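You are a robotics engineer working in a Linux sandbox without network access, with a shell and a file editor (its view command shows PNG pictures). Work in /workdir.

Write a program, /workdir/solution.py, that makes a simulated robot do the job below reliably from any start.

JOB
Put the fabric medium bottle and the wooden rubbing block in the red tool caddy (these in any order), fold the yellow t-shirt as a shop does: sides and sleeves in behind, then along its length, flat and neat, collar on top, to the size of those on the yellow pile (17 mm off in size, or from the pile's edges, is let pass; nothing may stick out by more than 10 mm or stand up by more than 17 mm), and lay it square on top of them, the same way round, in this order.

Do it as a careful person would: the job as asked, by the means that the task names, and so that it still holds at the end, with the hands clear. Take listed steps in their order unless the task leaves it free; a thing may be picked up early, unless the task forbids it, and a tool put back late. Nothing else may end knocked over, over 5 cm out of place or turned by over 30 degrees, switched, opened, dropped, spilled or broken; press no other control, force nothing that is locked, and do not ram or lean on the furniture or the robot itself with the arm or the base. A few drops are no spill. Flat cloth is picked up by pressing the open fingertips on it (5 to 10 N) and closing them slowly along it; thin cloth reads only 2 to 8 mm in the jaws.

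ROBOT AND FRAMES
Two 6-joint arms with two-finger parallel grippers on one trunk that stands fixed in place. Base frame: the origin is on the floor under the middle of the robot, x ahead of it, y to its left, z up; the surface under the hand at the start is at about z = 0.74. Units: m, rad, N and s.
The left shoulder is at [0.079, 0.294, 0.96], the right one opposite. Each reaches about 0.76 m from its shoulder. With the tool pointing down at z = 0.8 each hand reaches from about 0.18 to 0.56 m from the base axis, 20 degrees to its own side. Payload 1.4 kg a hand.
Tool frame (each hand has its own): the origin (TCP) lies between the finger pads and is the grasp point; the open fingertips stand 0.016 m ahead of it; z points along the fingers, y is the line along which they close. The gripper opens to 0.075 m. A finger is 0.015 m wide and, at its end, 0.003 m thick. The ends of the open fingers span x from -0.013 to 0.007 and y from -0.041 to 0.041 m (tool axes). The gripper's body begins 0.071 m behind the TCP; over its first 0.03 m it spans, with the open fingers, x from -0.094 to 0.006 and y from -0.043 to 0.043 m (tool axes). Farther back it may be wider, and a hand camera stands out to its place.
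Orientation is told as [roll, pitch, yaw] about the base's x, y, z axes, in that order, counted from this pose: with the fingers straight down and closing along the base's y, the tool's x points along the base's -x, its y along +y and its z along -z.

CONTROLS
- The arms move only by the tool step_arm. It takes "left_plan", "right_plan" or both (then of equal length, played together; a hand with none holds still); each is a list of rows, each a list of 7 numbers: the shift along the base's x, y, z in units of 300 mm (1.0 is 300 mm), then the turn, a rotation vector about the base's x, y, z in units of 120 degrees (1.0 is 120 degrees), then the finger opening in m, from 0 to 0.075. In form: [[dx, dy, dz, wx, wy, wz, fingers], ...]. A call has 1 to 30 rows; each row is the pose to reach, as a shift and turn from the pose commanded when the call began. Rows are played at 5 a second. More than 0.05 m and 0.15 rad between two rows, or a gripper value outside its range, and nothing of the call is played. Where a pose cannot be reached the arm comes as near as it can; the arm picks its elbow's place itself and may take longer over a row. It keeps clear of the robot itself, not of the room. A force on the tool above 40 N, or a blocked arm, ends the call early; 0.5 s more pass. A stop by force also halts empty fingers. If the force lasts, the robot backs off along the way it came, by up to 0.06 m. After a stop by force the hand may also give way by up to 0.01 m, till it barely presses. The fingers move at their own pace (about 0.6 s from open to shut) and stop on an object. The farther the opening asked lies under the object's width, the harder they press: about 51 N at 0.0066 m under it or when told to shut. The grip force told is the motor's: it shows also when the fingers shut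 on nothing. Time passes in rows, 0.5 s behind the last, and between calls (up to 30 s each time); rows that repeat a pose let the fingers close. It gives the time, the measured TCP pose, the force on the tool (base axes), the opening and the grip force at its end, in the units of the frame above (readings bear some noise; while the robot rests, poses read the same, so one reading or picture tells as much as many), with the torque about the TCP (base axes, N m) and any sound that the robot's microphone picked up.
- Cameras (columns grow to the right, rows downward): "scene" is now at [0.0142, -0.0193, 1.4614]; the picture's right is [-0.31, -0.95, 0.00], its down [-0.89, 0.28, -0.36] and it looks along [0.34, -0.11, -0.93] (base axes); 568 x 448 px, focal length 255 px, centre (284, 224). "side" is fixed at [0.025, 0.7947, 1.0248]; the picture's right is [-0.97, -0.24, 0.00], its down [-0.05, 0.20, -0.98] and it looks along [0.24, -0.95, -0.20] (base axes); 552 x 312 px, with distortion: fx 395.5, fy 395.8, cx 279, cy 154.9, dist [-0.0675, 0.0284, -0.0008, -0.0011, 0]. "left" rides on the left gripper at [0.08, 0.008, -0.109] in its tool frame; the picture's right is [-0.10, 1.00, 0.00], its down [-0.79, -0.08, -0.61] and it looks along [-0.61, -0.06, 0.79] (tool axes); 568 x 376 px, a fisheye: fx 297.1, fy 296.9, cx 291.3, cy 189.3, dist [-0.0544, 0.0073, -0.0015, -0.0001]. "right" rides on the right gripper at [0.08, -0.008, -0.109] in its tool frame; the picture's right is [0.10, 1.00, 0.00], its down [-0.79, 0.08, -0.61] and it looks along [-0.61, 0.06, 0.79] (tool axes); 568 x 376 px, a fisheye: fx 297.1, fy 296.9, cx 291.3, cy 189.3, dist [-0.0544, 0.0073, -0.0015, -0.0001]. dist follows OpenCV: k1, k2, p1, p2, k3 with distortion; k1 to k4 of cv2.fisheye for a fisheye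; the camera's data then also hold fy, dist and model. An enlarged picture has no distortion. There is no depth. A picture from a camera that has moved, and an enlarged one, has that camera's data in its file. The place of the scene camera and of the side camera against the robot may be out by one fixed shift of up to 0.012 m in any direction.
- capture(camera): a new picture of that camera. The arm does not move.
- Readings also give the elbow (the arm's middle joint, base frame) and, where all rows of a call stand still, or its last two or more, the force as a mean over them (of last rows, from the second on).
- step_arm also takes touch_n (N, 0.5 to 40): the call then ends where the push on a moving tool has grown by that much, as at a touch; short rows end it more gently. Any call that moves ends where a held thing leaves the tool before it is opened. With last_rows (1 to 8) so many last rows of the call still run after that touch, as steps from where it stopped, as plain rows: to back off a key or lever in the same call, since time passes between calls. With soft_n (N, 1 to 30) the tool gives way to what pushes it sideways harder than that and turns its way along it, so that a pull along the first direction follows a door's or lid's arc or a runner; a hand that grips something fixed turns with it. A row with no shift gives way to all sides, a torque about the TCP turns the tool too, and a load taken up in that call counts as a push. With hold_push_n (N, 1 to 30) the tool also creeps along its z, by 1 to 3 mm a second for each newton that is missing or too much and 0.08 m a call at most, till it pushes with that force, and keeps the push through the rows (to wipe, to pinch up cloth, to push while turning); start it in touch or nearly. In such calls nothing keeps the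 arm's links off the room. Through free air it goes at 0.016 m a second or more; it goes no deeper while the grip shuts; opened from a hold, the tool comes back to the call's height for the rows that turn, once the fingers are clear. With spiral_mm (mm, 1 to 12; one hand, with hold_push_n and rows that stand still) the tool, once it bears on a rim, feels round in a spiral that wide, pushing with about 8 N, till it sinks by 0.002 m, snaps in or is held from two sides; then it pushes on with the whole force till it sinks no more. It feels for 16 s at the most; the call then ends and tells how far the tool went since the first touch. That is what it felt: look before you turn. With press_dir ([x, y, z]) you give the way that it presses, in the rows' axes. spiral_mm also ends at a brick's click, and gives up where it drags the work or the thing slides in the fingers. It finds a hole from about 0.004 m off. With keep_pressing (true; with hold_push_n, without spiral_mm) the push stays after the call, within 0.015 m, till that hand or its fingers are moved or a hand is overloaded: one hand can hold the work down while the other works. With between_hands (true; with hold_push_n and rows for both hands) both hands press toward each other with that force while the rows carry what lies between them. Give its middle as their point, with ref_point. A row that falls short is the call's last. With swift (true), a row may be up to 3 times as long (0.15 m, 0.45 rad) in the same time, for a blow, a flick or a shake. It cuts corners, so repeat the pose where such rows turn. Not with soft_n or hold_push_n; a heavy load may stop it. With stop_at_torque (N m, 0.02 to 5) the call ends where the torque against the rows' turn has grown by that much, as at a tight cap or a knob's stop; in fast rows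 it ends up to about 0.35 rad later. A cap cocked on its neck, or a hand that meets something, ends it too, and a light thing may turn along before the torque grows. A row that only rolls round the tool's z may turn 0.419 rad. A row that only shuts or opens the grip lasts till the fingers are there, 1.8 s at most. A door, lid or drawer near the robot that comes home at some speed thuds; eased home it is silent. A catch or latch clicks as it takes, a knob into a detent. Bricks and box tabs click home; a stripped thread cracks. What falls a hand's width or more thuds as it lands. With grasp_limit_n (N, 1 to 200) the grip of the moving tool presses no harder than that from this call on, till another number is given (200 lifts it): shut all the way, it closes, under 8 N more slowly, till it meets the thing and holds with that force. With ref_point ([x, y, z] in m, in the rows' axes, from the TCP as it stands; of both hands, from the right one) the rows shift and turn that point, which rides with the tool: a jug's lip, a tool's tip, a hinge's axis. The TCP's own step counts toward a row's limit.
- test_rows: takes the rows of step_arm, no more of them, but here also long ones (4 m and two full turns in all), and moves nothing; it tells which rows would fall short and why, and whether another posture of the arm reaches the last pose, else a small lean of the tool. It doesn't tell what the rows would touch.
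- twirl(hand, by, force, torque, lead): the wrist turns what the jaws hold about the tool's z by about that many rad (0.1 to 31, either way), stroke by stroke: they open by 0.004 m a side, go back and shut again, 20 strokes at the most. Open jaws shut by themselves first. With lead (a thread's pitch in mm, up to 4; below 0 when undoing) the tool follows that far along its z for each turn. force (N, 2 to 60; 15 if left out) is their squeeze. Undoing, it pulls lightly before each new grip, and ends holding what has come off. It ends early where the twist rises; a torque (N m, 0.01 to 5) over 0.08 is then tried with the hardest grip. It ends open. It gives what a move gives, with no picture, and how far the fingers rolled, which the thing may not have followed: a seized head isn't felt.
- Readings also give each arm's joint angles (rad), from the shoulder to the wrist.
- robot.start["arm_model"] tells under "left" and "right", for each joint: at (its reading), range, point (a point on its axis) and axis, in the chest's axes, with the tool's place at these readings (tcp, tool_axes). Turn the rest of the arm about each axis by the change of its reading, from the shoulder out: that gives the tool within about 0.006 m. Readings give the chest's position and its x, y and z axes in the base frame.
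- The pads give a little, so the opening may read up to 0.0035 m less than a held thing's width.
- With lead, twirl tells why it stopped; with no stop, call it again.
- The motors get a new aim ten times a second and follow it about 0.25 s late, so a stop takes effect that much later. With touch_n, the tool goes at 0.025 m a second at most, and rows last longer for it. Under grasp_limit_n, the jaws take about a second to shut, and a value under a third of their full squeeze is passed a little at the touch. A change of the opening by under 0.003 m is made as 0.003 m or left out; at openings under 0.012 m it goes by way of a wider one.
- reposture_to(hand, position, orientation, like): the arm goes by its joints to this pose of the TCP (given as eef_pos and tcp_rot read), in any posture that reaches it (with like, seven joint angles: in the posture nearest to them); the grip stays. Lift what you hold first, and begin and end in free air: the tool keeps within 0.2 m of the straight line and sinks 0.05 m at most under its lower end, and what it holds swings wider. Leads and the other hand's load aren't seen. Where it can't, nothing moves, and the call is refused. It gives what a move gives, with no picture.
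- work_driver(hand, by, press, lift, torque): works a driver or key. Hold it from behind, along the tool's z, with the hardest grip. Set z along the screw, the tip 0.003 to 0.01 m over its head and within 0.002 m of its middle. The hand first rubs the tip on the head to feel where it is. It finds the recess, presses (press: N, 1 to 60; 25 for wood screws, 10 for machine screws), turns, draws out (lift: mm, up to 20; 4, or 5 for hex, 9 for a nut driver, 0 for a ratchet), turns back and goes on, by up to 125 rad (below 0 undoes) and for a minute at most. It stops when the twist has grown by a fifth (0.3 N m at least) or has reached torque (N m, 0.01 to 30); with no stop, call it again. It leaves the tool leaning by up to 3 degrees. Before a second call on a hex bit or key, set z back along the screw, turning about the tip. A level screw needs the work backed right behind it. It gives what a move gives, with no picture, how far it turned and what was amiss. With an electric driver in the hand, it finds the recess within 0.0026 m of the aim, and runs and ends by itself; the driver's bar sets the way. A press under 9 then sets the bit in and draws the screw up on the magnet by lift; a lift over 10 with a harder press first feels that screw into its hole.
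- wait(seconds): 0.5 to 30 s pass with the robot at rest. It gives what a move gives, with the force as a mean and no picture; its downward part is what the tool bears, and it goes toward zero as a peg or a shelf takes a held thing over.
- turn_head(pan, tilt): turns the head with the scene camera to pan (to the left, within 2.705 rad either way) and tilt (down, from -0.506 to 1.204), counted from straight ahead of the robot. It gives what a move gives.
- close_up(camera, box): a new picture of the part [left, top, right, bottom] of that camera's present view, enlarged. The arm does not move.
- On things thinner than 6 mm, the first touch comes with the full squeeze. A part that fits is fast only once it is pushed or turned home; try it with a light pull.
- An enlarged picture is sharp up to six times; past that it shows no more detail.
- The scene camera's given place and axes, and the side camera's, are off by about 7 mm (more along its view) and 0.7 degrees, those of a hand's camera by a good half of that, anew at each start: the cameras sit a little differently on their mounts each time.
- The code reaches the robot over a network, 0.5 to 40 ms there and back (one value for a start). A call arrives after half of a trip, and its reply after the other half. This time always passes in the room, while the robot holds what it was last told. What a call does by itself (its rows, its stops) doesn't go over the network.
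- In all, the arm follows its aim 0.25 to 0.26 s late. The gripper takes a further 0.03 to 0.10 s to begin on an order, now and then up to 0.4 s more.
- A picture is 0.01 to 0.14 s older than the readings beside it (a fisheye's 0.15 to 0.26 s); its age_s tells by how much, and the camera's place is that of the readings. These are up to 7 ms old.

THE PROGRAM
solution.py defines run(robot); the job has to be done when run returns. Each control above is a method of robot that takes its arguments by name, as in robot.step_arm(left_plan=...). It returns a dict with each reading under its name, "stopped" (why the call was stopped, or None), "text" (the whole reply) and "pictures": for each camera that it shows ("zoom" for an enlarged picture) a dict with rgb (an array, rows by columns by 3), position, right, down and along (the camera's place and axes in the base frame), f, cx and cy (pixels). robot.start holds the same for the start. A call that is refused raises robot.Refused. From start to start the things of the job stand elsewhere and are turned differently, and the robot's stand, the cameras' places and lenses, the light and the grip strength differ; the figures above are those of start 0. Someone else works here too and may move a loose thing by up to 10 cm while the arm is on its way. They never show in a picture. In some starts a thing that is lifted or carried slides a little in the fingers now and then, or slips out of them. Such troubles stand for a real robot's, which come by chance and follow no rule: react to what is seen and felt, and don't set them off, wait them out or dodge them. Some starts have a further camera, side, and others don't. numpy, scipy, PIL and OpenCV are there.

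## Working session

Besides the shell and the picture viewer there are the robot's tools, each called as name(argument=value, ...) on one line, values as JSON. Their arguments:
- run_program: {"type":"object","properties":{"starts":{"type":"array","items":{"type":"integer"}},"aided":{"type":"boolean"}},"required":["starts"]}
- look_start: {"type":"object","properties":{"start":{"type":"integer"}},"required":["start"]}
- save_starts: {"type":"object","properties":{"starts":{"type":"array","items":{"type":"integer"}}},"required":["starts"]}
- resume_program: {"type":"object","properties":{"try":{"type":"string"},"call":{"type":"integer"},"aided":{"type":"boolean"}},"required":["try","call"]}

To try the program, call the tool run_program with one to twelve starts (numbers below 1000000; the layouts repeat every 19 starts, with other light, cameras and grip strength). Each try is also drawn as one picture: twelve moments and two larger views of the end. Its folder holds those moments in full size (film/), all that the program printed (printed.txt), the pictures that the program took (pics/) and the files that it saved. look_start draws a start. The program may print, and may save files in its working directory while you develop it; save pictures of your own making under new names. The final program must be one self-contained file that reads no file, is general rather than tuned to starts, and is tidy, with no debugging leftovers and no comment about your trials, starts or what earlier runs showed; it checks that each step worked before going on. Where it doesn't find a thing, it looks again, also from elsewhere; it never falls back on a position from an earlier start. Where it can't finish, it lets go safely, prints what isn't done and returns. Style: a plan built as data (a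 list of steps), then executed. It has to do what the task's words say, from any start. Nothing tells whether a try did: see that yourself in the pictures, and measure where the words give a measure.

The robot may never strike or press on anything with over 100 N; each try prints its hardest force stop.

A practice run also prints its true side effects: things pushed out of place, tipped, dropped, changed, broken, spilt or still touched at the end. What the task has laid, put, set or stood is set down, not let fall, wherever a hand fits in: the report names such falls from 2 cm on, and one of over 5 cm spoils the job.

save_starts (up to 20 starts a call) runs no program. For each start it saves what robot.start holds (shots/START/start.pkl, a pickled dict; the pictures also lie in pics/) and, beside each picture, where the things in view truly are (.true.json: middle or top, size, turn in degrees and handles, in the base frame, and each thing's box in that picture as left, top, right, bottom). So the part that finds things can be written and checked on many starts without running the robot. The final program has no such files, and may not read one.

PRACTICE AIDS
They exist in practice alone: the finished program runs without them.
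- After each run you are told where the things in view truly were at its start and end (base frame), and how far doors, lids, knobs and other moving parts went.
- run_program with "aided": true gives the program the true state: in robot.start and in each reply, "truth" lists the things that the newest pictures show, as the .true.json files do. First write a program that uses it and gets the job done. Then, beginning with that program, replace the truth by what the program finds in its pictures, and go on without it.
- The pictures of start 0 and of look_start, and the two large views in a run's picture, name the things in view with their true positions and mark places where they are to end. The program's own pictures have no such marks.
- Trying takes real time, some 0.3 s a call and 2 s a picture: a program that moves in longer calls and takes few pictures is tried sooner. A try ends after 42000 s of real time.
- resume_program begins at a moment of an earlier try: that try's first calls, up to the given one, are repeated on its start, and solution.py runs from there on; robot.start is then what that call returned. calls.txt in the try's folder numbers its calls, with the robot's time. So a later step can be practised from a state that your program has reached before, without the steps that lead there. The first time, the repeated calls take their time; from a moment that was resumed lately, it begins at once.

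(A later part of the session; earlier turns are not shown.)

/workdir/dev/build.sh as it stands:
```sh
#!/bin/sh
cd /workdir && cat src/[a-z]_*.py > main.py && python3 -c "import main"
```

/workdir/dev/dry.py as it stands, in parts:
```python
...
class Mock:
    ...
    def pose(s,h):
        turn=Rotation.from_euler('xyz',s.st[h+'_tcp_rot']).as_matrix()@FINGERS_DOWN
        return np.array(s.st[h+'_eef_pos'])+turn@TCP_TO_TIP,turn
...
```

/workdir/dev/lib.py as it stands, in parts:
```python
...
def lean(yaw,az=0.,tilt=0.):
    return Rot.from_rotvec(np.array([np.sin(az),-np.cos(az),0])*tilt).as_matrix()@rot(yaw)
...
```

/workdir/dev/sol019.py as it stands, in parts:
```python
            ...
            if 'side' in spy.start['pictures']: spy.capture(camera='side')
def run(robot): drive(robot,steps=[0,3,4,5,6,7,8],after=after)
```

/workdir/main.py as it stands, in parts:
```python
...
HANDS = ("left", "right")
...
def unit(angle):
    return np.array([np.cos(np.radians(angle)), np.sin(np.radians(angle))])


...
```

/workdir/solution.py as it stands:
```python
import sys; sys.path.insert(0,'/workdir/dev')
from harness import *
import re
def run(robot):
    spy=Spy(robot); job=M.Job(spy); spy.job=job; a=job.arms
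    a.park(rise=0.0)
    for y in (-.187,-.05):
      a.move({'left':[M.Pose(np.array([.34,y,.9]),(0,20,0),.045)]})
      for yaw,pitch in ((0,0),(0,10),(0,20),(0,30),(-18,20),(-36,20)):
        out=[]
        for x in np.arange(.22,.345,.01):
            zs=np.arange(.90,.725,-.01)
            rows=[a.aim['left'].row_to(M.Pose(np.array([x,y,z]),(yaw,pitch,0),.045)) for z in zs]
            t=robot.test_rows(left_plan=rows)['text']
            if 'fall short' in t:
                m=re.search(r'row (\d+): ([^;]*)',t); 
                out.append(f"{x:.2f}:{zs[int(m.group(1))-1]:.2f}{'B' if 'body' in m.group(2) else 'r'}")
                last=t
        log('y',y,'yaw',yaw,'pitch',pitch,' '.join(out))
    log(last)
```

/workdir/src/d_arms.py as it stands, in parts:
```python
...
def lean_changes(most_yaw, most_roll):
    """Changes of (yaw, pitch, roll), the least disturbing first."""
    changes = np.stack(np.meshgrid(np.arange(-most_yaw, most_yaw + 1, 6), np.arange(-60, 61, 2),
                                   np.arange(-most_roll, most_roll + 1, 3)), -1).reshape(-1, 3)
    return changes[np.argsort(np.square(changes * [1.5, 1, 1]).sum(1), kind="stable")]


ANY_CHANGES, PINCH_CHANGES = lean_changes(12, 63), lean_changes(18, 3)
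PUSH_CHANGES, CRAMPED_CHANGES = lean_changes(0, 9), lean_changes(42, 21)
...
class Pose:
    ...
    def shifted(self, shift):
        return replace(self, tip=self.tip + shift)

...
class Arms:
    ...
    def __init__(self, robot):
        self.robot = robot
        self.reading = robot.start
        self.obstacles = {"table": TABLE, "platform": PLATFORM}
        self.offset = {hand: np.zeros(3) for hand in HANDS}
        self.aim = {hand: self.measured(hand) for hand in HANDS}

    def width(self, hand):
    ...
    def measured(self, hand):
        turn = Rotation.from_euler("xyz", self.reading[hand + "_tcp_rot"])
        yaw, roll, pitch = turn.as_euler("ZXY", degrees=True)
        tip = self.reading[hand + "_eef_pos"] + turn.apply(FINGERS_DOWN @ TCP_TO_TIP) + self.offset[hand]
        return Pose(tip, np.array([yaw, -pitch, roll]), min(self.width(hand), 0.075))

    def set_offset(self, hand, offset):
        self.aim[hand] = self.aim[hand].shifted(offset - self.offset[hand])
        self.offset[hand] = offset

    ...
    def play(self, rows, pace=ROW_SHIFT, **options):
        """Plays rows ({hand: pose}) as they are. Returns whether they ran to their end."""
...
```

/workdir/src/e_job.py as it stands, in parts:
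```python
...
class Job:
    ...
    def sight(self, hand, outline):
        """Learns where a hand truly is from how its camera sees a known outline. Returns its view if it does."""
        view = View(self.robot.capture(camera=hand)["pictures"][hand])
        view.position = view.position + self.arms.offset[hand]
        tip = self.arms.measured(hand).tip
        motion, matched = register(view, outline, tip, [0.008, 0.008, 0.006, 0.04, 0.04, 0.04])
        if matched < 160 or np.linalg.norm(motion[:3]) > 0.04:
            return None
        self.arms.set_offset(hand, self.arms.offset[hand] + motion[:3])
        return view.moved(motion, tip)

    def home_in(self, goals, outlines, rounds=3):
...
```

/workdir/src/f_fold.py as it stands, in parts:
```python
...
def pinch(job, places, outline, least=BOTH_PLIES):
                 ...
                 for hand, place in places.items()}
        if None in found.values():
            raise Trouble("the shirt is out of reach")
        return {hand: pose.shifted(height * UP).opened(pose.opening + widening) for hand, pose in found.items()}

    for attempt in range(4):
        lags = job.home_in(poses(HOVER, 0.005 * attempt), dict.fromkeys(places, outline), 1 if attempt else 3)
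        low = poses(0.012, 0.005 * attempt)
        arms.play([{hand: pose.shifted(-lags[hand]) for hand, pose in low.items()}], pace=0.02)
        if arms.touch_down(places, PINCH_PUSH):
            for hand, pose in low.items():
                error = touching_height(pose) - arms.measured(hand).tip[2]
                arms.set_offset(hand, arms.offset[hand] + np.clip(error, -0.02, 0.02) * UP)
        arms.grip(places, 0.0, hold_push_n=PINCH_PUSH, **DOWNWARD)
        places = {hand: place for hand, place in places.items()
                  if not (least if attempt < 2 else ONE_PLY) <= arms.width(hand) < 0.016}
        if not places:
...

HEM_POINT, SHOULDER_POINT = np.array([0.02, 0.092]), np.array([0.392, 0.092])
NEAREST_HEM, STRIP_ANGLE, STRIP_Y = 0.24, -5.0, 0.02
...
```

```bash
cd /workdir; python3 - <<'E'
p='src/d_arms.py'; s=open(p).read()
s=s.replace("lean_changes(12, 63), lean_changes(18, 3)","lean_changes(12, 63), lean_changes(48, 0)")
s=s.replace('''        self.offset = {hand: np.zeros(3) for hand in HANDS}
''','''        self.offset = {hand: np.zeros(3) for hand in HANDS}
        self.twist = {hand: np.zeros(3) for hand in HANDS}
''')
s=s.replace('''    def set_offset(self''','''    def levelled(self, hand, pose):
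        """The pose, rolled against the hand's present error, so that both fingertips are truly as high."""
        error = self.measured(hand).lean[2] - self.aim[hand].lean[2] + np.degrees(self.twist[hand][:2] @ unit(pose.lean[0]))
        return replace(pose, lean=pose.lean - np.clip([0, 0, error], -4, 4))

    def set_offset(self''')
open(p,'w').write(s)
p='src/e_job.py'; s=open(p).read()
s=s.replace('''        self.arms.set_offset(hand, self.arms.offset[hand] + motion[:3])
''','''        self.arms.set_offset(hand, self.arms.offset[hand] + motion[:3])
        self.arms.twist[hand] = motion[3:]
''')
open(p,'w').write(s)
p='src/f_fold.py'; s=open(p).read()
s=s.replace("np.array([0.02, 0.092]), np.array([0.392","np.array([0.028, 0.092]), np.array([0.392")
s=s.replace('''        arms.play([{hand: pose.shifted(-lags[hand]) for hand, pose in low.items()}], pace=0.02)''','''        arms.play([{hand: arms.levelled(hand, pose).shifted(-lags[hand]) for hand, pose in low.items()}], pace=0.02)''')
open(p,'w').write(s)
E
sh dev/build.sh; python3 dev/dry.py 2>&1 | grep -v "fetch_pile\|return_pile" | cut -c1-200
```

```text
== 0 (0.193, -0.14, 0.338, -0.506, 10)
  take_hem        t=8 cpu=0.1 {'slackL': 0.11, 'slackR': 0.095, 'gap': 0.162, 'room': 0.003, 'turn': 0} [ 0.221 -0.048  0.751] [ 0.42 -0.42  1.28] [  0.   0. -10.] [-15.  80.   0.]
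  take_shoulder   t=8 cpu=0.1 {'slackL': 0.168, 'slackR': 0.023, 'gap': 0.05, 'room': 0.009, 'turn': 0} [ 0.221 -0.048  0.751] [ 0.585 -0.048  0.742] [  0.   0. -10.] [ 0. 27.  0.]
  fold_sides      t=18 cpu=1.4 {'slackL': 0.023, 'slackR': 0.022, 'gap': 0.005, 'room': 0.015, 'turn': 0}
  fold_onto_pile  t=29 cpu=1.2 {'slackL': 0.022, 'slackR': 0.037, 'gap': 0.006, 'room': 0.019, 'turn': 0} [ 0.37  -0.321] 8
== 1 (0.243, -0.19, 0.424, -0.567, -5)
  take_hem        t=8 cpu=0.1 {'slackL': 0.045, 'slackR': 0.095, 'gap': 0.139, 'room': 0.004, 'turn': 0} [ 0.257 -0.092  0.751] [ 0.42 -0.42  1.28] [  0.   0. -10.] [-15.  80.   0.]
  take_shoulder   t=8 cpu=0.1 {'slackL': 0.112, 'slackR': 0.026, 'gap': 0.032, 'room': 0.009, 'turn': 0} [ 0.257 -0.092  0.751] [ 0.621 -0.092  0.742] [  0.   0. -10.] [ 0. 31.  0.]
  fold_sides      t=17 cpu=1.6 {'slackL': 0.022, 'slackR': 0.022, 'gap': 0.005, 'room': 0.015, 'turn': 0}
  fold_onto_pile  t=28 cpu=1.2 {'slackL': 0.022, 'slackR': 0.04, 'gap': 0.014, 'room': 0.009, 'turn': 0} [ 0.37  -0.307] 0
== 2 (0.293, -0.29, 0.425, -0.682, 3)
  take_hem        t=9 cpu=0.1 {'slackL': 0.024, 'slackR': 0.095, 'gap': 0.093, 'room': 0.001, 'turn': 0} [ 0.285 -0.181  0.755] [ 0.42 -0.42  1.28] [-36.  20. -22.] [-15.  80.   0.]
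  take_shoulder   t=7 cpu=0.1 {'slackL': 0.09, 'slackR': 0.022, 'gap': 0.025, 'room': 0.001, 'turn': 0} [ 0.285 -0.181  0.755] [ 0.649 -0.181  0.742] [-36.  20. -22.] [ 0. 31.  0.]
  fold_sides      t=18 cpu=1.5 {'slackL': 0.027, 'slackR': 0.022, 'gap': 0.001, 'room': 0.0, 'turn': 0}
  fold_onto_pile  t=28 cpu=1.2 {'slackL': 0.021, 'slackR': 0.037, 'gap': 0.002, 'room': 0.002, 'turn': 0} [ 0.37  -0.317] 3
== 3 (0.193, -0.19, 0.321, -0.572, 14)
  take_hem        t=8 cpu=0.1 {'slackL': 0.068, 'slackR': 0.095, 'gap': 0.118, 'room': 0.003, 'turn': 0} [ 0.221 -0.098  0.751] [ 0.42 -0.42  1.28] [  0.   0. -10.] [-15.  80.   0.]
  take_shoulder   t=8 cpu=0.1 {'slackL': 0.126, 'slackR': 0.023, 'gap': 0.026, 'room': 0.009, 'turn': 0} [ 0.221 -0.098  0.751] [ 0.585 -0.098  0.741] [  0.   0. -10.] [ 0. 25.  0.]
  fold_sides      t=18 cpu=1.3 {'slackL': 0.023, 'slackR': 0.022, 'gap': 0.005, 'room': 0.015, 'turn': 0}
  fold_onto_pile  t=29 cpu=1.4 {'slackL': 0.022, 'slackR': 0.037, 'gap': 0.006, 'room': 0.015, 'turn': 0} [ 0.37  -0.321] 8
== 4 (0.343, -0.14, 0.444, -0.469, -2)
  take_hem        t=9 cpu=0.5 {'slackL': 0.022, 'slackR': 0.095, 'gap': 0.236, 'room': 0.007, 'turn': 0} [0.239 0.013 0.751] [ 0.42 -0.42  1.28] [  0.   0. -10.] [-15.  80.   0.]
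  take_shoulder   t=8 cpu=0.1 {'slackL': 0.205, 'slackR': 0.027, 'gap': 0.033, 'room': 0.009, 'turn': 0} [0.239 0.013 0.751] [0.603 0.013 0.744] [  0.   0. -10.] [ 0. 41.  0.]
  fold_sides      t=16 cpu=1.3 {'slackL': 0.023, 'slackR': 0.022, 'gap': 0.004, 'room': 0.001, 'turn': 0}
  fold_onto_pile  t=27 cpu=1.3 {'slackL': 0.022, 'slackR': 0.034, 'gap': 0.014, 'room': 0.019, 'turn': 0} [ 0.383 -0.307] 0
== 5 (0.193, -0.19, 0.379, -0.571, -4)
  take_hem        t=8 cpu=0.1 {'slackL': 0.068, 'slackR': 0.095, 'gap': 0.118, 'room': 0.003, 'turn': 0} [ 0.221 -0.098  0.751] [ 0.42 -0.42  1.28] [  0.   0. -10.] [-15.  80.   0.]
  take_shoulder   t=8 cpu=0.1 {'slackL': 0.126, 'slackR': 0.023, 'gap': 0.026, 'room': 0.009, 'turn': 0} [ 0.221 -0.098  0.751] [ 0.585 -0.098  0.741] [  0.   0. -10.] [ 0. 25.  0.]
  fold_sides      t=18 cpu=1.4 {'slackL': 0.023, 'slackR': 0.022, 'gap': 0.005, 'room': 0.015, 'turn': 0}
  fold_onto_pile  t=28 cpu=1.4 {'slackL': 0.022, 'slackR': 0.04, 'gap': 0.014, 'room': 0.015, 'turn': 0} [ 0.37  -0.307] 0
== 6 (0.243, -0.14, 0.395, -0.537, -5)
  take_hem        t=8 cpu=0.1 {'slackL': 0.085, 'slackR': 0.095, 'gap': 0.181, 'room': 0.004, 'turn': 0} [ 0.239 -0.033  0.751] [ 0.42 -0.42  1.28] [  0.   0. -10.] [-15.  80.   0.]
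  take_shoulder   t=8 cpu=0.1 {'slackL': 0.17, 'slackR': 0.024, 'gap': 0.04, 'room': 0.009, 'turn': 0} [ 0.239 -0.033  0.751] [ 0.603 -0.033  0.742] [  0.   0. -10.] [ 0. 33.  0.]
  fold_sides      t=17 cpu=1.0 {'slackL': 0.022, 'slackR': 0.022, 'gap': 0.005, 'room': 0.015, 'turn': 0}
  fold_onto_pile  t=28 cpu=1.0 {'slackL': 0.022, 'slackR': 0.04, 'gap': 0.014, 'room': 0.019, 'turn': 0} [ 0.37  -0.307] 0
== 7 (0.293, -0.19, 0.44, -0.583, -4)
  take_hem        t=9 cpu=0.1 {'slackL': 0.023, 'slackR': 0.095, 'gap': 0.167, 'room': 0.006, 'turn': 0} [ 0.239 -0.06   0.751] [ 0.42 -0.42  1.28] [  0.   0. -10.] [-15.  80.   0.]
  take_shoulder   t=8 cpu=0.1 {'slackL': 0.148, 'slackR': 0.023, 'gap': 0.036, 'room': 0.009, 'turn': 0} [ 0.239 -0.06   0.751] [ 0.603 -0.06   0.742] [  0.   0. -10.] [ 0. 31.  0.]
  fold_sides      t=16 cpu=1.1 {'slackL': 0.022, 'slackR': 0.022, 'gap': 0.005, 'room': 0.013, 'turn': 0}
  fold_onto_pile  t=28 cpu=1.1 {'slackL': 0.021, 'slackR': 0.04, 'gap': 0.014, 'room': 0.009, 'turn': 0} [ 0.37  -0.306] 0
== 8 (0.293, -0.24, 0.416, -0.618, 8)
  take_hem        t=9 cpu=0.2 {'slackL': 0.021, 'slackR': 0.095, 'gap': 0.127, 'room': 0.002, 'turn': 0} [ 0.267 -0.123  0.753] [ 0.42 -0.42  1.28] [  0.   2. -16.] [-15.  80.   0.]
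  take_shoulder   t=8 cpu=0.1 {'slackL': 0.109, 'slackR': 0.021, 'gap': 0.03, 'room': 0.003, 'turn': 0} [ 0.267 -0.123  0.753] [ 0.631 -0.123  0.742] [  0.   2. -16.] [ 0. 29.  0.]
  fold_sides      t=17 cpu=1.2 {'slackL': 0.022, 'slackR': 0.022, 'gap': 0.005, 'room': 0.01, 'turn': 0}
  fold_onto_pile  t=28 cpu=1.1 {'slackL': 0.022, 'slackR': 0.037, 'gap': 0.002, 'room': 0.002, 'turn': 0} [ 0.37 -0.32] 8
== 9 (0.343, -0.19, 0.498, -0.587, 1)
  take_hem        t=9 cpu=0.3 {'slackL': 0.025, 'slackR': 0.095, 'gap': 0.197, 'room': 0.004, 'turn': 0} [ 0.239 -0.037  0.752] [ 0.42 -0.42  1.28] [ 0.  4. -7.] [-15.  80.   0.]
  take_shoulder   t=8 cpu=0.1 {'slackL': 0.166, 'slackR': 0.025, 'gap': 0.04, 'room': 0.004, 'turn': 0} [ 0.239 -0.037  0.752] [ 0.603 -0.037  0.742] [ 0.  4. -7.] [ 0. 33.  0.]
  fold_sides      t=17 cpu=1.1 {'slackL': 0.023, 'slackR': 0.022, 'gap': 0.004, 'room': 0.008, 'turn': 0}
  fold_onto_pile  t=28 cpu=1.2 {'slackL': 0.021, 'slackR': 0.032, 'gap': 0.014, 'room': 0.009, 'turn': 0} [ 0.383 -0.309] 1
== 10 (0.243, -0.19, 0.368, -0.542, -5)
  take_hem        t=8 cpu=0.1 {'slackL': 0.045, 'slackR': 0.095, 'gap': 0.139, 'room': 0.004, 'turn': 0} [ 0.257 -0.092  0.751] [ 0.42 -0.42  1.28] [  0.   0. -10.] [-15.  80.   0.]
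  take_shoulder   t=8 cpu=0.1 {'slackL': 0.112, 'slackR': 0.026, 'gap': 0.032, 'room': 0.009, 'turn': 0} [ 0.257 -0.092  0.751] [ 0.621 -0.092  0.742] [  0.   0. -10.] [ 0. 31.  0.]
  fold_sides      t=17 cpu=1.4 {'slackL': 0.022, 'slackR': 0.022, 'gap': 0.005, 'room': 0.015, 'turn': 0}
  fold_onto_pile  t=28 cpu=1.1 {'slackL': 0.022, 'slackR': 0.04, 'gap': 0.014, 'room': 0.009, 'turn': 0} [ 0.37  -0.307] 0
== 11 (0.243, -0.24, 0.406, -0.611, 10)
  take_hem        t=9 cpu=0.1 {'slackL': 0.023, 'slackR': 0.095, 'gap': 0.104, 'room': 0.0, 'turn': 0} [ 0.271 -0.148  0.751] [ 0.42 -0.42  1.28] [  0.  -2. -16.] [-15.  80.   0.]
  take_shoulder   t=7 cpu=0.1 {'slackL': 0.076, 'slackR': 0.024, 'gap': 0.025, 'room': 0.011, 'turn': 0} [ 0.271 -0.148  0.751] [ 0.635 -0.148  0.742] [  0.  -2. -16.] [ 0. 29.  0.]
  fold_sides      t=16 cpu=1.2 {'slackL': 0.023, 'slackR': 0.022, 'gap': 0.005, 'room': 0.017, 'turn': 0}
  fold_onto_pile  t=28 cpu=1.4 {'slackL': 0.022, 'slackR': 0.037, 'gap': 0.002, 'room': 0.002, 'turn': 0} [ 0.37  -0.321] 8
== 12 (0.193, -0.24, 0.345, -0.611, 5)
  take_hem        t=9 cpu=0.1 {'slackL': 0.025, 'slackR': 0.095, 'gap': 0.075, 'room': 0.001, 'turn': 0} [ 0.221 -0.148  0.751] [ 0.42 -0.42  1.28] [  0.   0. -16.] [-15.  80.   0.]
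  take_shoulder   t=7 cpu=0.1 {'slackL': 0.106, 'slackR': 0.041, 'gap': 0.029, 'room': 0.006, 'turn': 0} [ 0.221 -0.148  0.751] [ 0.585 -0.148  0.741] [  0.   0. -16.] [ 0. 25.  0.]
  fold_sides      t=18 cpu=1.9 {'slackL': 0.023, 'slackR': 0.022, 'gap': 0.005, 'room': 0.015, 'turn': 0}
  fold_onto_pile  t=28 cpu=1.1 {'slackL': 0.022, 'slackR': 0.037, 'gap': 0.01, 'room': 0.001, 'turn': 0} [ 0.37  -0.316] 5
== 13 (0.343, -0.14, 0.501, -0.533, 5)
  take_hem        t=9 cpu=0.4 {'slackL': 0.022, 'slackR': 0.095, 'gap': 0.236, 'room': 0.007, 'turn': 0} [0.239 0.013 0.751] [ 0.42 -0.42  1.28] [  0.   0. -10.] [-15.  80.   0.]
  take_shoulder   t=8 cpu=0.1 {'slackL': 0.205, 'slackR': 0.027, 'gap': 0.033, 'room': 0.009, 'turn': 0} [0.239 0.013 0.751] [0.603 0.013 0.744] [  0.   0. -10.] [ 0. 41.  0.]
  fold_sides      t=16 cpu=0.8 {'slackL': 0.023, 'slackR': 0.022, 'gap': 0.004, 'room': 0.001, 'turn': 0}
  fold_onto_pile  t=27 cpu=1.1 {'slackL': 0.022, 'slackR': 0.032, 'gap': 0.014, 'room': 0.019, 'turn': 0} [ 0.383 -0.316] 5
== 14 (0.293, -0.29, 0.483, -0.669, -10)
  take_hem        t=9 cpu=0.1 {'slackL': 0.024, 'slackR': 0.095, 'gap': 0.093, 'room': 0.001, 'turn': 0} [ 0.285 -0.181  0.755] [ 0.42 -0.42  1.28] [-36.  20. -22.] [-15.  80.   0.]
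  take_shoulder   t=7 cpu=0.1 {'slackL': 0.09, 'slackR': 0.022, 'gap': 0.025, 'room': 0.001, 'turn': 0} [ 0.285 -0.181  0.755] [ 0.649 -0.181  0.742] [-36.  20. -22.] [ 0. 31.  0.]
  fold_sides      t=18 cpu=1.4 {'slackL': 0.027, 'slackR': 0.022, 'gap': 0.001, 'room': 0.0, 'turn': 0}
  fold_onto_pile  t=28 cpu=1.1 {'slackL': 0.021, 'slackR': 0.039, 'gap': 0.002, 'room': 0.002, 'turn': 0} [ 0.37  -0.311] 0
== 15 (0.243, -0.24, 0.394, -0.614, -16)
  take_hem        t=9 cpu=0.1 {'slackL': 0.023, 'slackR': 0.095, 'gap': 0.104, 'room': 0.0, 'turn': 0} [ 0.271 -0.148  0.751] [ 0.42 -0.42  1.28] [  0.  -2. -16.] [-15.  80.   0.]
  take_shoulder   t=7 cpu=0.1 {'slackL': 0.076, 'slackR': 0.024, 'gap': 0.025, 'room': 0.011, 'turn': 0} [ 0.271 -0.148  0.751] [ 0.635 -0.148  0.742] [  0.  -2. -16.] [ 0. 29.  0.]
  fold_sides      t=16 cpu=1.1 {'slackL': 0.023, 'slackR': 0.022, 'gap': 0.005, 'room': 0.017, 'turn': 0}
  fold_onto_pile  t=28 cpu=1.2 {'slackL': 0.022, 'slackR': 0.04, 'gap': 0.002, 'room': 0.002, 'turn': 0} [ 0.37  -0.307] 0
== 16 (0.293, -0.14, 0.391, -0.537, -1)
  take_hem        t=9 cpu=0.2 {'slackL': 0.055, 'slackR': 0.095, 'gap': 0.206, 'room': 0.006, 'turn': 0} [ 0.239 -0.01   0.751] [ 0.42 -0.42  1.28] [  0.   0. -10.] [-15.  80.   0.]
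  take_shoulder   t=8 cpu=0.1 {'slackL': 0.188, 'slackR': 0.026, 'gap': 0.038, 'room': 0.009, 'turn': 0} [ 0.239 -0.01   0.751] [ 0.603 -0.01   0.743] [  0.   0. -10.] [ 0. 37.  0.]
  fold_sides      t=17 cpu=0.9 {'slackL': 0.022, 'slackR': 0.022, 'gap': 0.005, 'room': 0.007, 'turn': 0}
  fold_onto_pile  t=28 cpu=1.0 {'slackL': 0.021, 'slackR': 0.041, 'gap': 0.014, 'room': 0.019, 'turn': 0} [ 0.37  -0.306] 0
== 17 (0.193, -0.24, 0.324, -0.644, 5)
  take_hem        t=9 cpu=0.1 {'slackL': 0.025, 'slackR': 0.095, 'gap': 0.075, 'room': 0.001, 'turn': 0} [ 0.221 -0.148  0.751] [ 0.42 -0.42  1.28] [  0.   0. -16.] [-15.  80.   0.]
  take_shoulder   t=7 cpu=0.1 {'slackL': 0.106, 'slackR': 0.041, 'gap': 0.029, 'room': 0.006, 'turn': 0} [ 0.221 -0.148  0.751] [ 0.585 -0.148  0.741] [  0.   0. -16.] [ 0. 25.  0.]
  fold_sides      t=18 cpu=1.4 {'slackL': 0.023, 'slackR': 0.022, 'gap': 0.005, 'room': 0.015, 'turn': 0}
  fold_onto_pile  t=28 cpu=1.3 {'slackL': 0.022, 'slackR': 0.037, 'gap': 0.01, 'room': 0.001, 'turn': 0} [ 0.37  -0.316] 5
== 18 (0.193, -0.09, 0.404, -0.485, -1)
  take_hem        t=8 cpu=0.1 {'slackL': 0.15, 'slackR': 0.095, 'gap': 0.203, 'room': 0.003, 'turn': 0} [0.221 0.002 0.751] [ 0.42 -0.42  1.28] [  0.   0. -10.] [-15.  80.   0.]
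  take_shoulder   t=8 cpu=0.1 {'slackL': 0.208, 'slackR': 0.027, 'gap': 0.046, 'room': 0.009, 'turn': 0} [0.221 0.002 0.751] [0.585 0.002 0.743] [  0.   0. -10.] [ 0. 35.  0.]
  fold_sides      t=17 cpu=1.0 {'slackL': 0.022, 'slackR': 0.022, 'gap': 0.005, 'room': 0.013, 'turn': 0}
  fold_onto_pile  t=28 cpu=1.1 {'slackL': 0.022, 'slackR': 0.04, 'gap': 0.014, 'room': 0.019, 'turn': 0} [ 0.37  -0.307] 0
== 98 (0.343, -0.24, 0.51, -0.64, 8)
  take_hem        t=9 cpu=0.3 {'slackL': 0.022, 'slackR': 0.095, 'gap': 0.153, 'room': 0.001, 'turn': 0} [ 0.258 -0.096  0.755] [ 0.42 -0.42  1.28] [ -6.   4. -10.] [-15.  80.   0.]
  take_shoulder   t=8 cpu=0.1 {'slackL': 0.114, 'slackR': 0.023, 'gap': 0.026, 'room': 0.003, 'turn': 0} [ 0.258 -0.096  0.755] [ 0.622 -0.096  0.742] [ -6.   4. -10.] [ 0. 31.  0.]
  fold_sides      t=17 cpu=1.2 {'slackL': 0.024, 'slackR': 0.022, 'gap': 0.005, 'room': 0.006, 'turn': 0}
  fold_onto_pile  t=28 cpu=1.2 {'slackL': 0.022, 'slackR': 0.03, 'gap': 0.002, 'room': 0.002, 'turn': 0} [ 0.383 -0.32 ] 8
== 99 (0.293, -0.29, 0.49, -0.69, -12)
  take_hem        t=9 cpu=0.1 {'slackL': 0.024, 'slackR': 0.095, 'gap': 0.093, 'room': 0.001, 'turn': 0} [ 0.285 -0.181  0.755] [ 0.42 -0.42  1.28] [-36.  20. -22.] [-15.  80.   0.]
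  take_shoulder   t=7 cpu=0.1 {'slackL': 0.09, 'slackR': 0.022, 'gap': 0.025, 'room': 0.001, 'turn': 0} [ 0.285 -0.181  0.755] [ 0.649 -0.181  0.742] [-36.  20. -22.] [ 0. 31.  0.]
  fold_sides      t=18 cpu=1.5 {'slackL': 0.027, 'slackR': 0.022, 'gap': 0.001, 'room': 0.0, 'turn': 0}
  fold_onto_pile  t=28 cpu=1.1 {'slackL': 0.021, 'slackR': 0.039, 'gap': 0.002, 'room': 0.002, 'turn': 0} [ 0.37  -0.311] 0
```

```bash
cd /workdir; sed -e 's/steps=\[0,3,4,5,6,7,8\],//' dev/sol019.py > solution.py; cat solution.py
```

```text
import sys; sys.path.insert(0,'/workdir/dev')
from harness import *
M.PINCH_ASIDE={4:.04,10:.05,0:.055}.get(START,.045)
def hook(job,tag):
    spy=job.robot; log('HOOK',tag)
    if 'side' in spy.start['pictures']: spy.capture(camera='side')
    job.look((0.15,0.65,-0.5,0.1)); truth(spy,tag)
M.Job.hook=hook
def after(k,job,spy):
    if k in(5,7,8):
        job.look((0.17,0.75,-0.8,0.1) if k==8 else (0.17,0.75,-0.5,0.1)); truth(spy,'after%d'%k)
        if k==7:
            job.look(M.box_round(job.pile.origin,.17))
            if 'side' in spy.start['pictures']: spy.capture(camera='side')
def run(robot): drive(robot,after=after)
```

run_program(starts=[4,10,0,14,17,9], aided=true)

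```text
start 4: the program ran to its end; ended at 116 s after 122 calls; force stops 0; side effects: none; picture: runs/021_start4/film.png
truly, at the start (base frame, m): fabric medium bottle middle [0.442, 0.109, 0.79], turned -67.0 degrees; tool caddy top [0.498, 0.245, 0.744], turned -90.0 degrees; wooden rubbing block middle [0.563, 0.14, 0.757], turned -83.0 degrees; yellow t-shirt middle [0.574, -0.14, 0.742], its own corners (two of the hem, then the upper outer ends) [[0.343, 0.027, 0.742], [0.343, -0.306, 0.742], [0.689, -0.392, 0.743], [0.689, 0.113, 0.743]], the middle of its top edge [0.777, -0.14, 0.742], 100% lying open; red tool caddy middle [0.498, 0.245, 0.76], turned -90.0 degrees
truly, at the end (base frame, m): fabric medium bottle middle [0.462, 0.27, 0.794], turned -53.0 degrees; tool caddy top [0.498, 0.245, 0.744], turned -90.0 degrees; wooden rubbing block middle [0.564, 0.141, 0.757], turned -83.0 degrees; yellow t-shirt middle [0.574, -0.14, 0.742], its own corners (two of the hem, then the upper outer ends) [[0.343, 0.027, 0.742], [0.343, -0.306, 0.742], [0.689, -0.392, 0.743], [0.689, 0.113, 0.743]], the middle of its top edge [0.777, -0.14, 0.742], 100% lying open; red tool caddy middle [0.498, 0.245, 0.76], turned -90.0 degrees
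FAILED at 2 Trouble('the block is not in the caddy')

start 10: the program ran to its end; ended at 335 s after 287 calls; force stops 1, the hardest at 52 N; side effects: tool caddy was pushed out of place; tee pile was pushed out of place; picture: runs/021_start10/film.png
truly, at the start (base frame, m): fabric medium bottle middle [0.328, 0.014, 0.79], turned -85.0 degrees; tool caddy top [0.398, 0.195, 0.744], turned -90.0 degrees; wooden rubbing block middle [0.43, 0.013, 0.757], turned -71.0 degrees; yellow t-shirt middle [0.474, -0.19, 0.742], its own corners (two of the hem, then the upper outer ends) [[0.243, -0.023, 0.742], [0.243, -0.356, 0.742], [0.589, -0.442, 0.743], [0.589, 0.062, 0.743]], the middle of its top edge [0.677, -0.19, 0.742], 100% lying open; red tool caddy middle [0.398, 0.195, 0.76], turned -90.0 degrees; folded yellow t-shirt middle [0.368, -0.542, 0.771], turned -95.0 degrees; folded yellow t-shirt middle [0.378, -0.544, 0.75], turned -98.0 degrees
truly, at the end (base frame, m): fabric medium bottle middle [0.381, 0.294, 0.794], turned -163.0 degrees; tool caddy top [0.417, 0.27, 0.744], turned -114.0 degrees; wooden rubbing block middle [0.458, 0.264, 0.761], turned -102.0 degrees; yellow t-shirt middle [0.33, -0.54, 0.787], its own corners (two of the hem, then the upper outer ends) [[0.411, -0.514, 0.789], [0.373, -0.645, 0.788], [0.403, -0.567, 0.783], [0.369, -0.589, 0.796]], the middle of its top edge [0.447, -0.566, 0.772], 29% lying open; red tool caddy middle [0.417, 0.27, 0.76], turned -114.0 degrees
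FAILED at 8 Trouble('the pile is not back in its place')

start 0: the program ran to its end; ended at 199 s after 177 calls; force stops 0; side effects: none; picture: runs/021_start0/film.png
truly, at the start (base frame, m): fabric medium bottle middle [0.211, 0.114, 0.79], turned -95.0 degrees; tool caddy top [0.348, 0.245, 0.744], turned -90.0 degrees; wooden rubbing block middle [0.313, 0.108, 0.757], turned -74.0 degrees; yellow t-shirt middle [0.424, -0.14, 0.742], its own corners (two of the hem, then the upper outer ends) [[0.193, 0.027, 0.742], [0.193, -0.306, 0.742], [0.539, -0.392, 0.743], [0.539, 0.112, 0.743]], the middle of its top edge [0.627, -0.14, 0.742], 100% lying open; red tool caddy middle [0.348, 0.245, 0.76], turned -90.0 degrees
truly, at the end (base frame, m): fabric medium bottle middle [0.293, 0.27, 0.794], turned -72.0 degrees; tool caddy top [0.348, 0.245, 0.744], turned -90.0 degrees; wooden rubbing block middle [0.385, 0.254, 0.761], turned -77.0 degrees; yellow t-shirt middle [0.474, -0.091, 0.747], its own corners (two of the hem, then the upper outer ends) [[0.25, -0.029, 0.742], [0.245, -0.095, 0.742], [0.592, -0.053, 0.741], [0.575, -0.172, 0.748]], the middle of its top edge [0.671, -0.11, 0.742], 52% lying open; red tool caddy middle [0.348, 0.245, 0.76], turned -90.0 degrees
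FAILED at 6 Trouble('the pile does not come within reach of both hands')

start 14: the program ran to its end; ended at 226 s after 175 calls; force stops 0; side effects: tee pile was pushed out of place; picture: runs/021_start14/film.png
truly, at the start (base frame, m): fabric medium bottle middle [0.364, -0.038, 0.79], turned -62.0 degrees; tool caddy top [0.448, 0.095, 0.744], turned -90.0 degrees; wooden rubbing block middle [0.527, -0.011, 0.757], turned -94.0 degrees; yellow t-shirt middle [0.524, -0.29, 0.742], its own corners (two of the hem, then the upper outer ends) [[0.293, -0.123, 0.742], [0.293, -0.456, 0.742], [0.639, -0.542, 0.743], [0.639, -0.038, 0.743]], the middle of its top edge [0.727, -0.29, 0.742], 100% lying open; title plaque middle [0.568, 0.575, 0.767], turned -90.0 degrees; flank fin middle [0.628, 0.524, 0.771], turned -90.0 degrees; red tool caddy middle [0.448, 0.095, 0.76], turned -90.0 degrees; little crown middle [0.628, 0.625, 0.771], turned -90.0 degrees
truly, at the end (base frame, m): fabric medium bottle middle [0.419, 0.113, 0.794], turned -37.0 degrees; tool caddy top [0.448, 0.097, 0.744], turned -89.0 degrees; wooden rubbing block middle [0.485, 0.099, 0.761], turned -78.0 degrees; yellow t-shirt middle [0.428, -0.109, 0.772], its own corners (two of the hem, then the upper outer ends) [[0.445, -0.044, 0.741], [0.414, -0.143, 0.741], [0.425, -0.101, 0.741], [0.442, -0.134, 0.753]], the middle of its top edge [0.438, -0.1, 0.743], 17% lying open; title plaque middle [0.568, 0.575, 0.767], turned -90.0 degrees
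FAILED at 7 Trouble('an arm finds no clear way')

start 17: the program ran to its end; ended at 137 s after 131 calls; force stops 0; side effects: none; picture: runs/021_start17/film.png
truly, at the start (base frame, m): fabric medium bottle middle [0.247, -0.006, 0.79], turned -114.0 degrees; tool caddy top [0.348, 0.145, 0.744], turned -90.0 degrees; wooden rubbing block middle [0.443, 0.043, 0.757], turned -90.0 degrees; yellow t-shirt middle [0.424, -0.24, 0.742], its own corners (two of the hem, then the upper outer ends) [[0.193, -0.073, 0.742], [0.193, -0.406, 0.742], [0.539, -0.492, 0.743], [0.539, 0.012, 0.743]], the middle of its top edge [0.627, -0.24, 0.742], 100% lying open; red tool caddy middle [0.348, 0.145, 0.76], turned -90.0 degrees
truly, at the end (base frame, m): fabric medium bottle middle [0.315, 0.186, 0.794], turned -82.0 degrees; tool caddy top [0.348, 0.153, 0.744], turned -88.0 degrees; wooden rubbing block middle [0.389, 0.178, 0.761], turned -86.0 degrees; yellow t-shirt middle [0.456, -0.104, 0.747], its own corners (two of the hem, then the upper outer ends) [[0.227, -0.02, 0.742], [0.24, -0.084, 0.741], [0.588, -0.094, 0.741], [0.542, -0.184, 0.749]], the middle of its top edge [0.654, -0.119, 0.742], 53% lying open; title plaque middle [0.468, 0.625, 0.767], turned -90.0 degrees; flank fin middle [0.528, 0.574, 0.771], turned -90.0 degrees
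FAILED at 6 Trouble('the pile does not come within reach of both hands')

start 9: the program ran to its end; ended at 210 s after 167 calls; force stops 0; side effects: tee pile was pushed out of place; picture: runs/021_start9/film.png
truly, at the start (base frame, m): fabric medium bottle middle [0.438, 0.046, 0.79], turned -65.0 degrees; tool caddy top [0.498, 0.195, 0.744], turned -90.0 degrees; wooden rubbing block middle [0.526, 0.044, 0.757], turned -95.0 degrees; yellow t-shirt middle [0.574, -0.19, 0.742], its own corners (two of the hem, then the upper outer ends) [[0.343, -0.023, 0.742], [0.343, -0.356, 0.742], [0.689, -0.442, 0.743], [0.689, 0.063, 0.743]], the middle of its top edge [0.777, -0.19, 0.742], 100% lying open; red tool caddy middle [0.498, 0.195, 0.76], turned -90.0 degrees
truly, at the end (base frame, m): fabric medium bottle middle [0.453, 0.208, 0.794], turned -51.0 degrees; tool caddy top [0.498, 0.195, 0.744], turned -90.0 degrees; wooden rubbing block middle [0.534, 0.196, 0.761], turned -80.0 degrees; yellow t-shirt middle [0.442, -0.106, 0.771], its own corners (two of the hem, then the upper outer ends) [[0.456, -0.069, 0.744], [0.399, -0.197, 0.741], [0.444, -0.117, 0.741], [0.463, -0.125, 0.741]], the middle of its top edge [0.493, -0.115, 0.742], 18% lying open; red tool caddy middle [0.498, 0.195, 0.76], turned -90.0 degrees
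FAILED at 7 Trouble('an arm finds no clear way')
```

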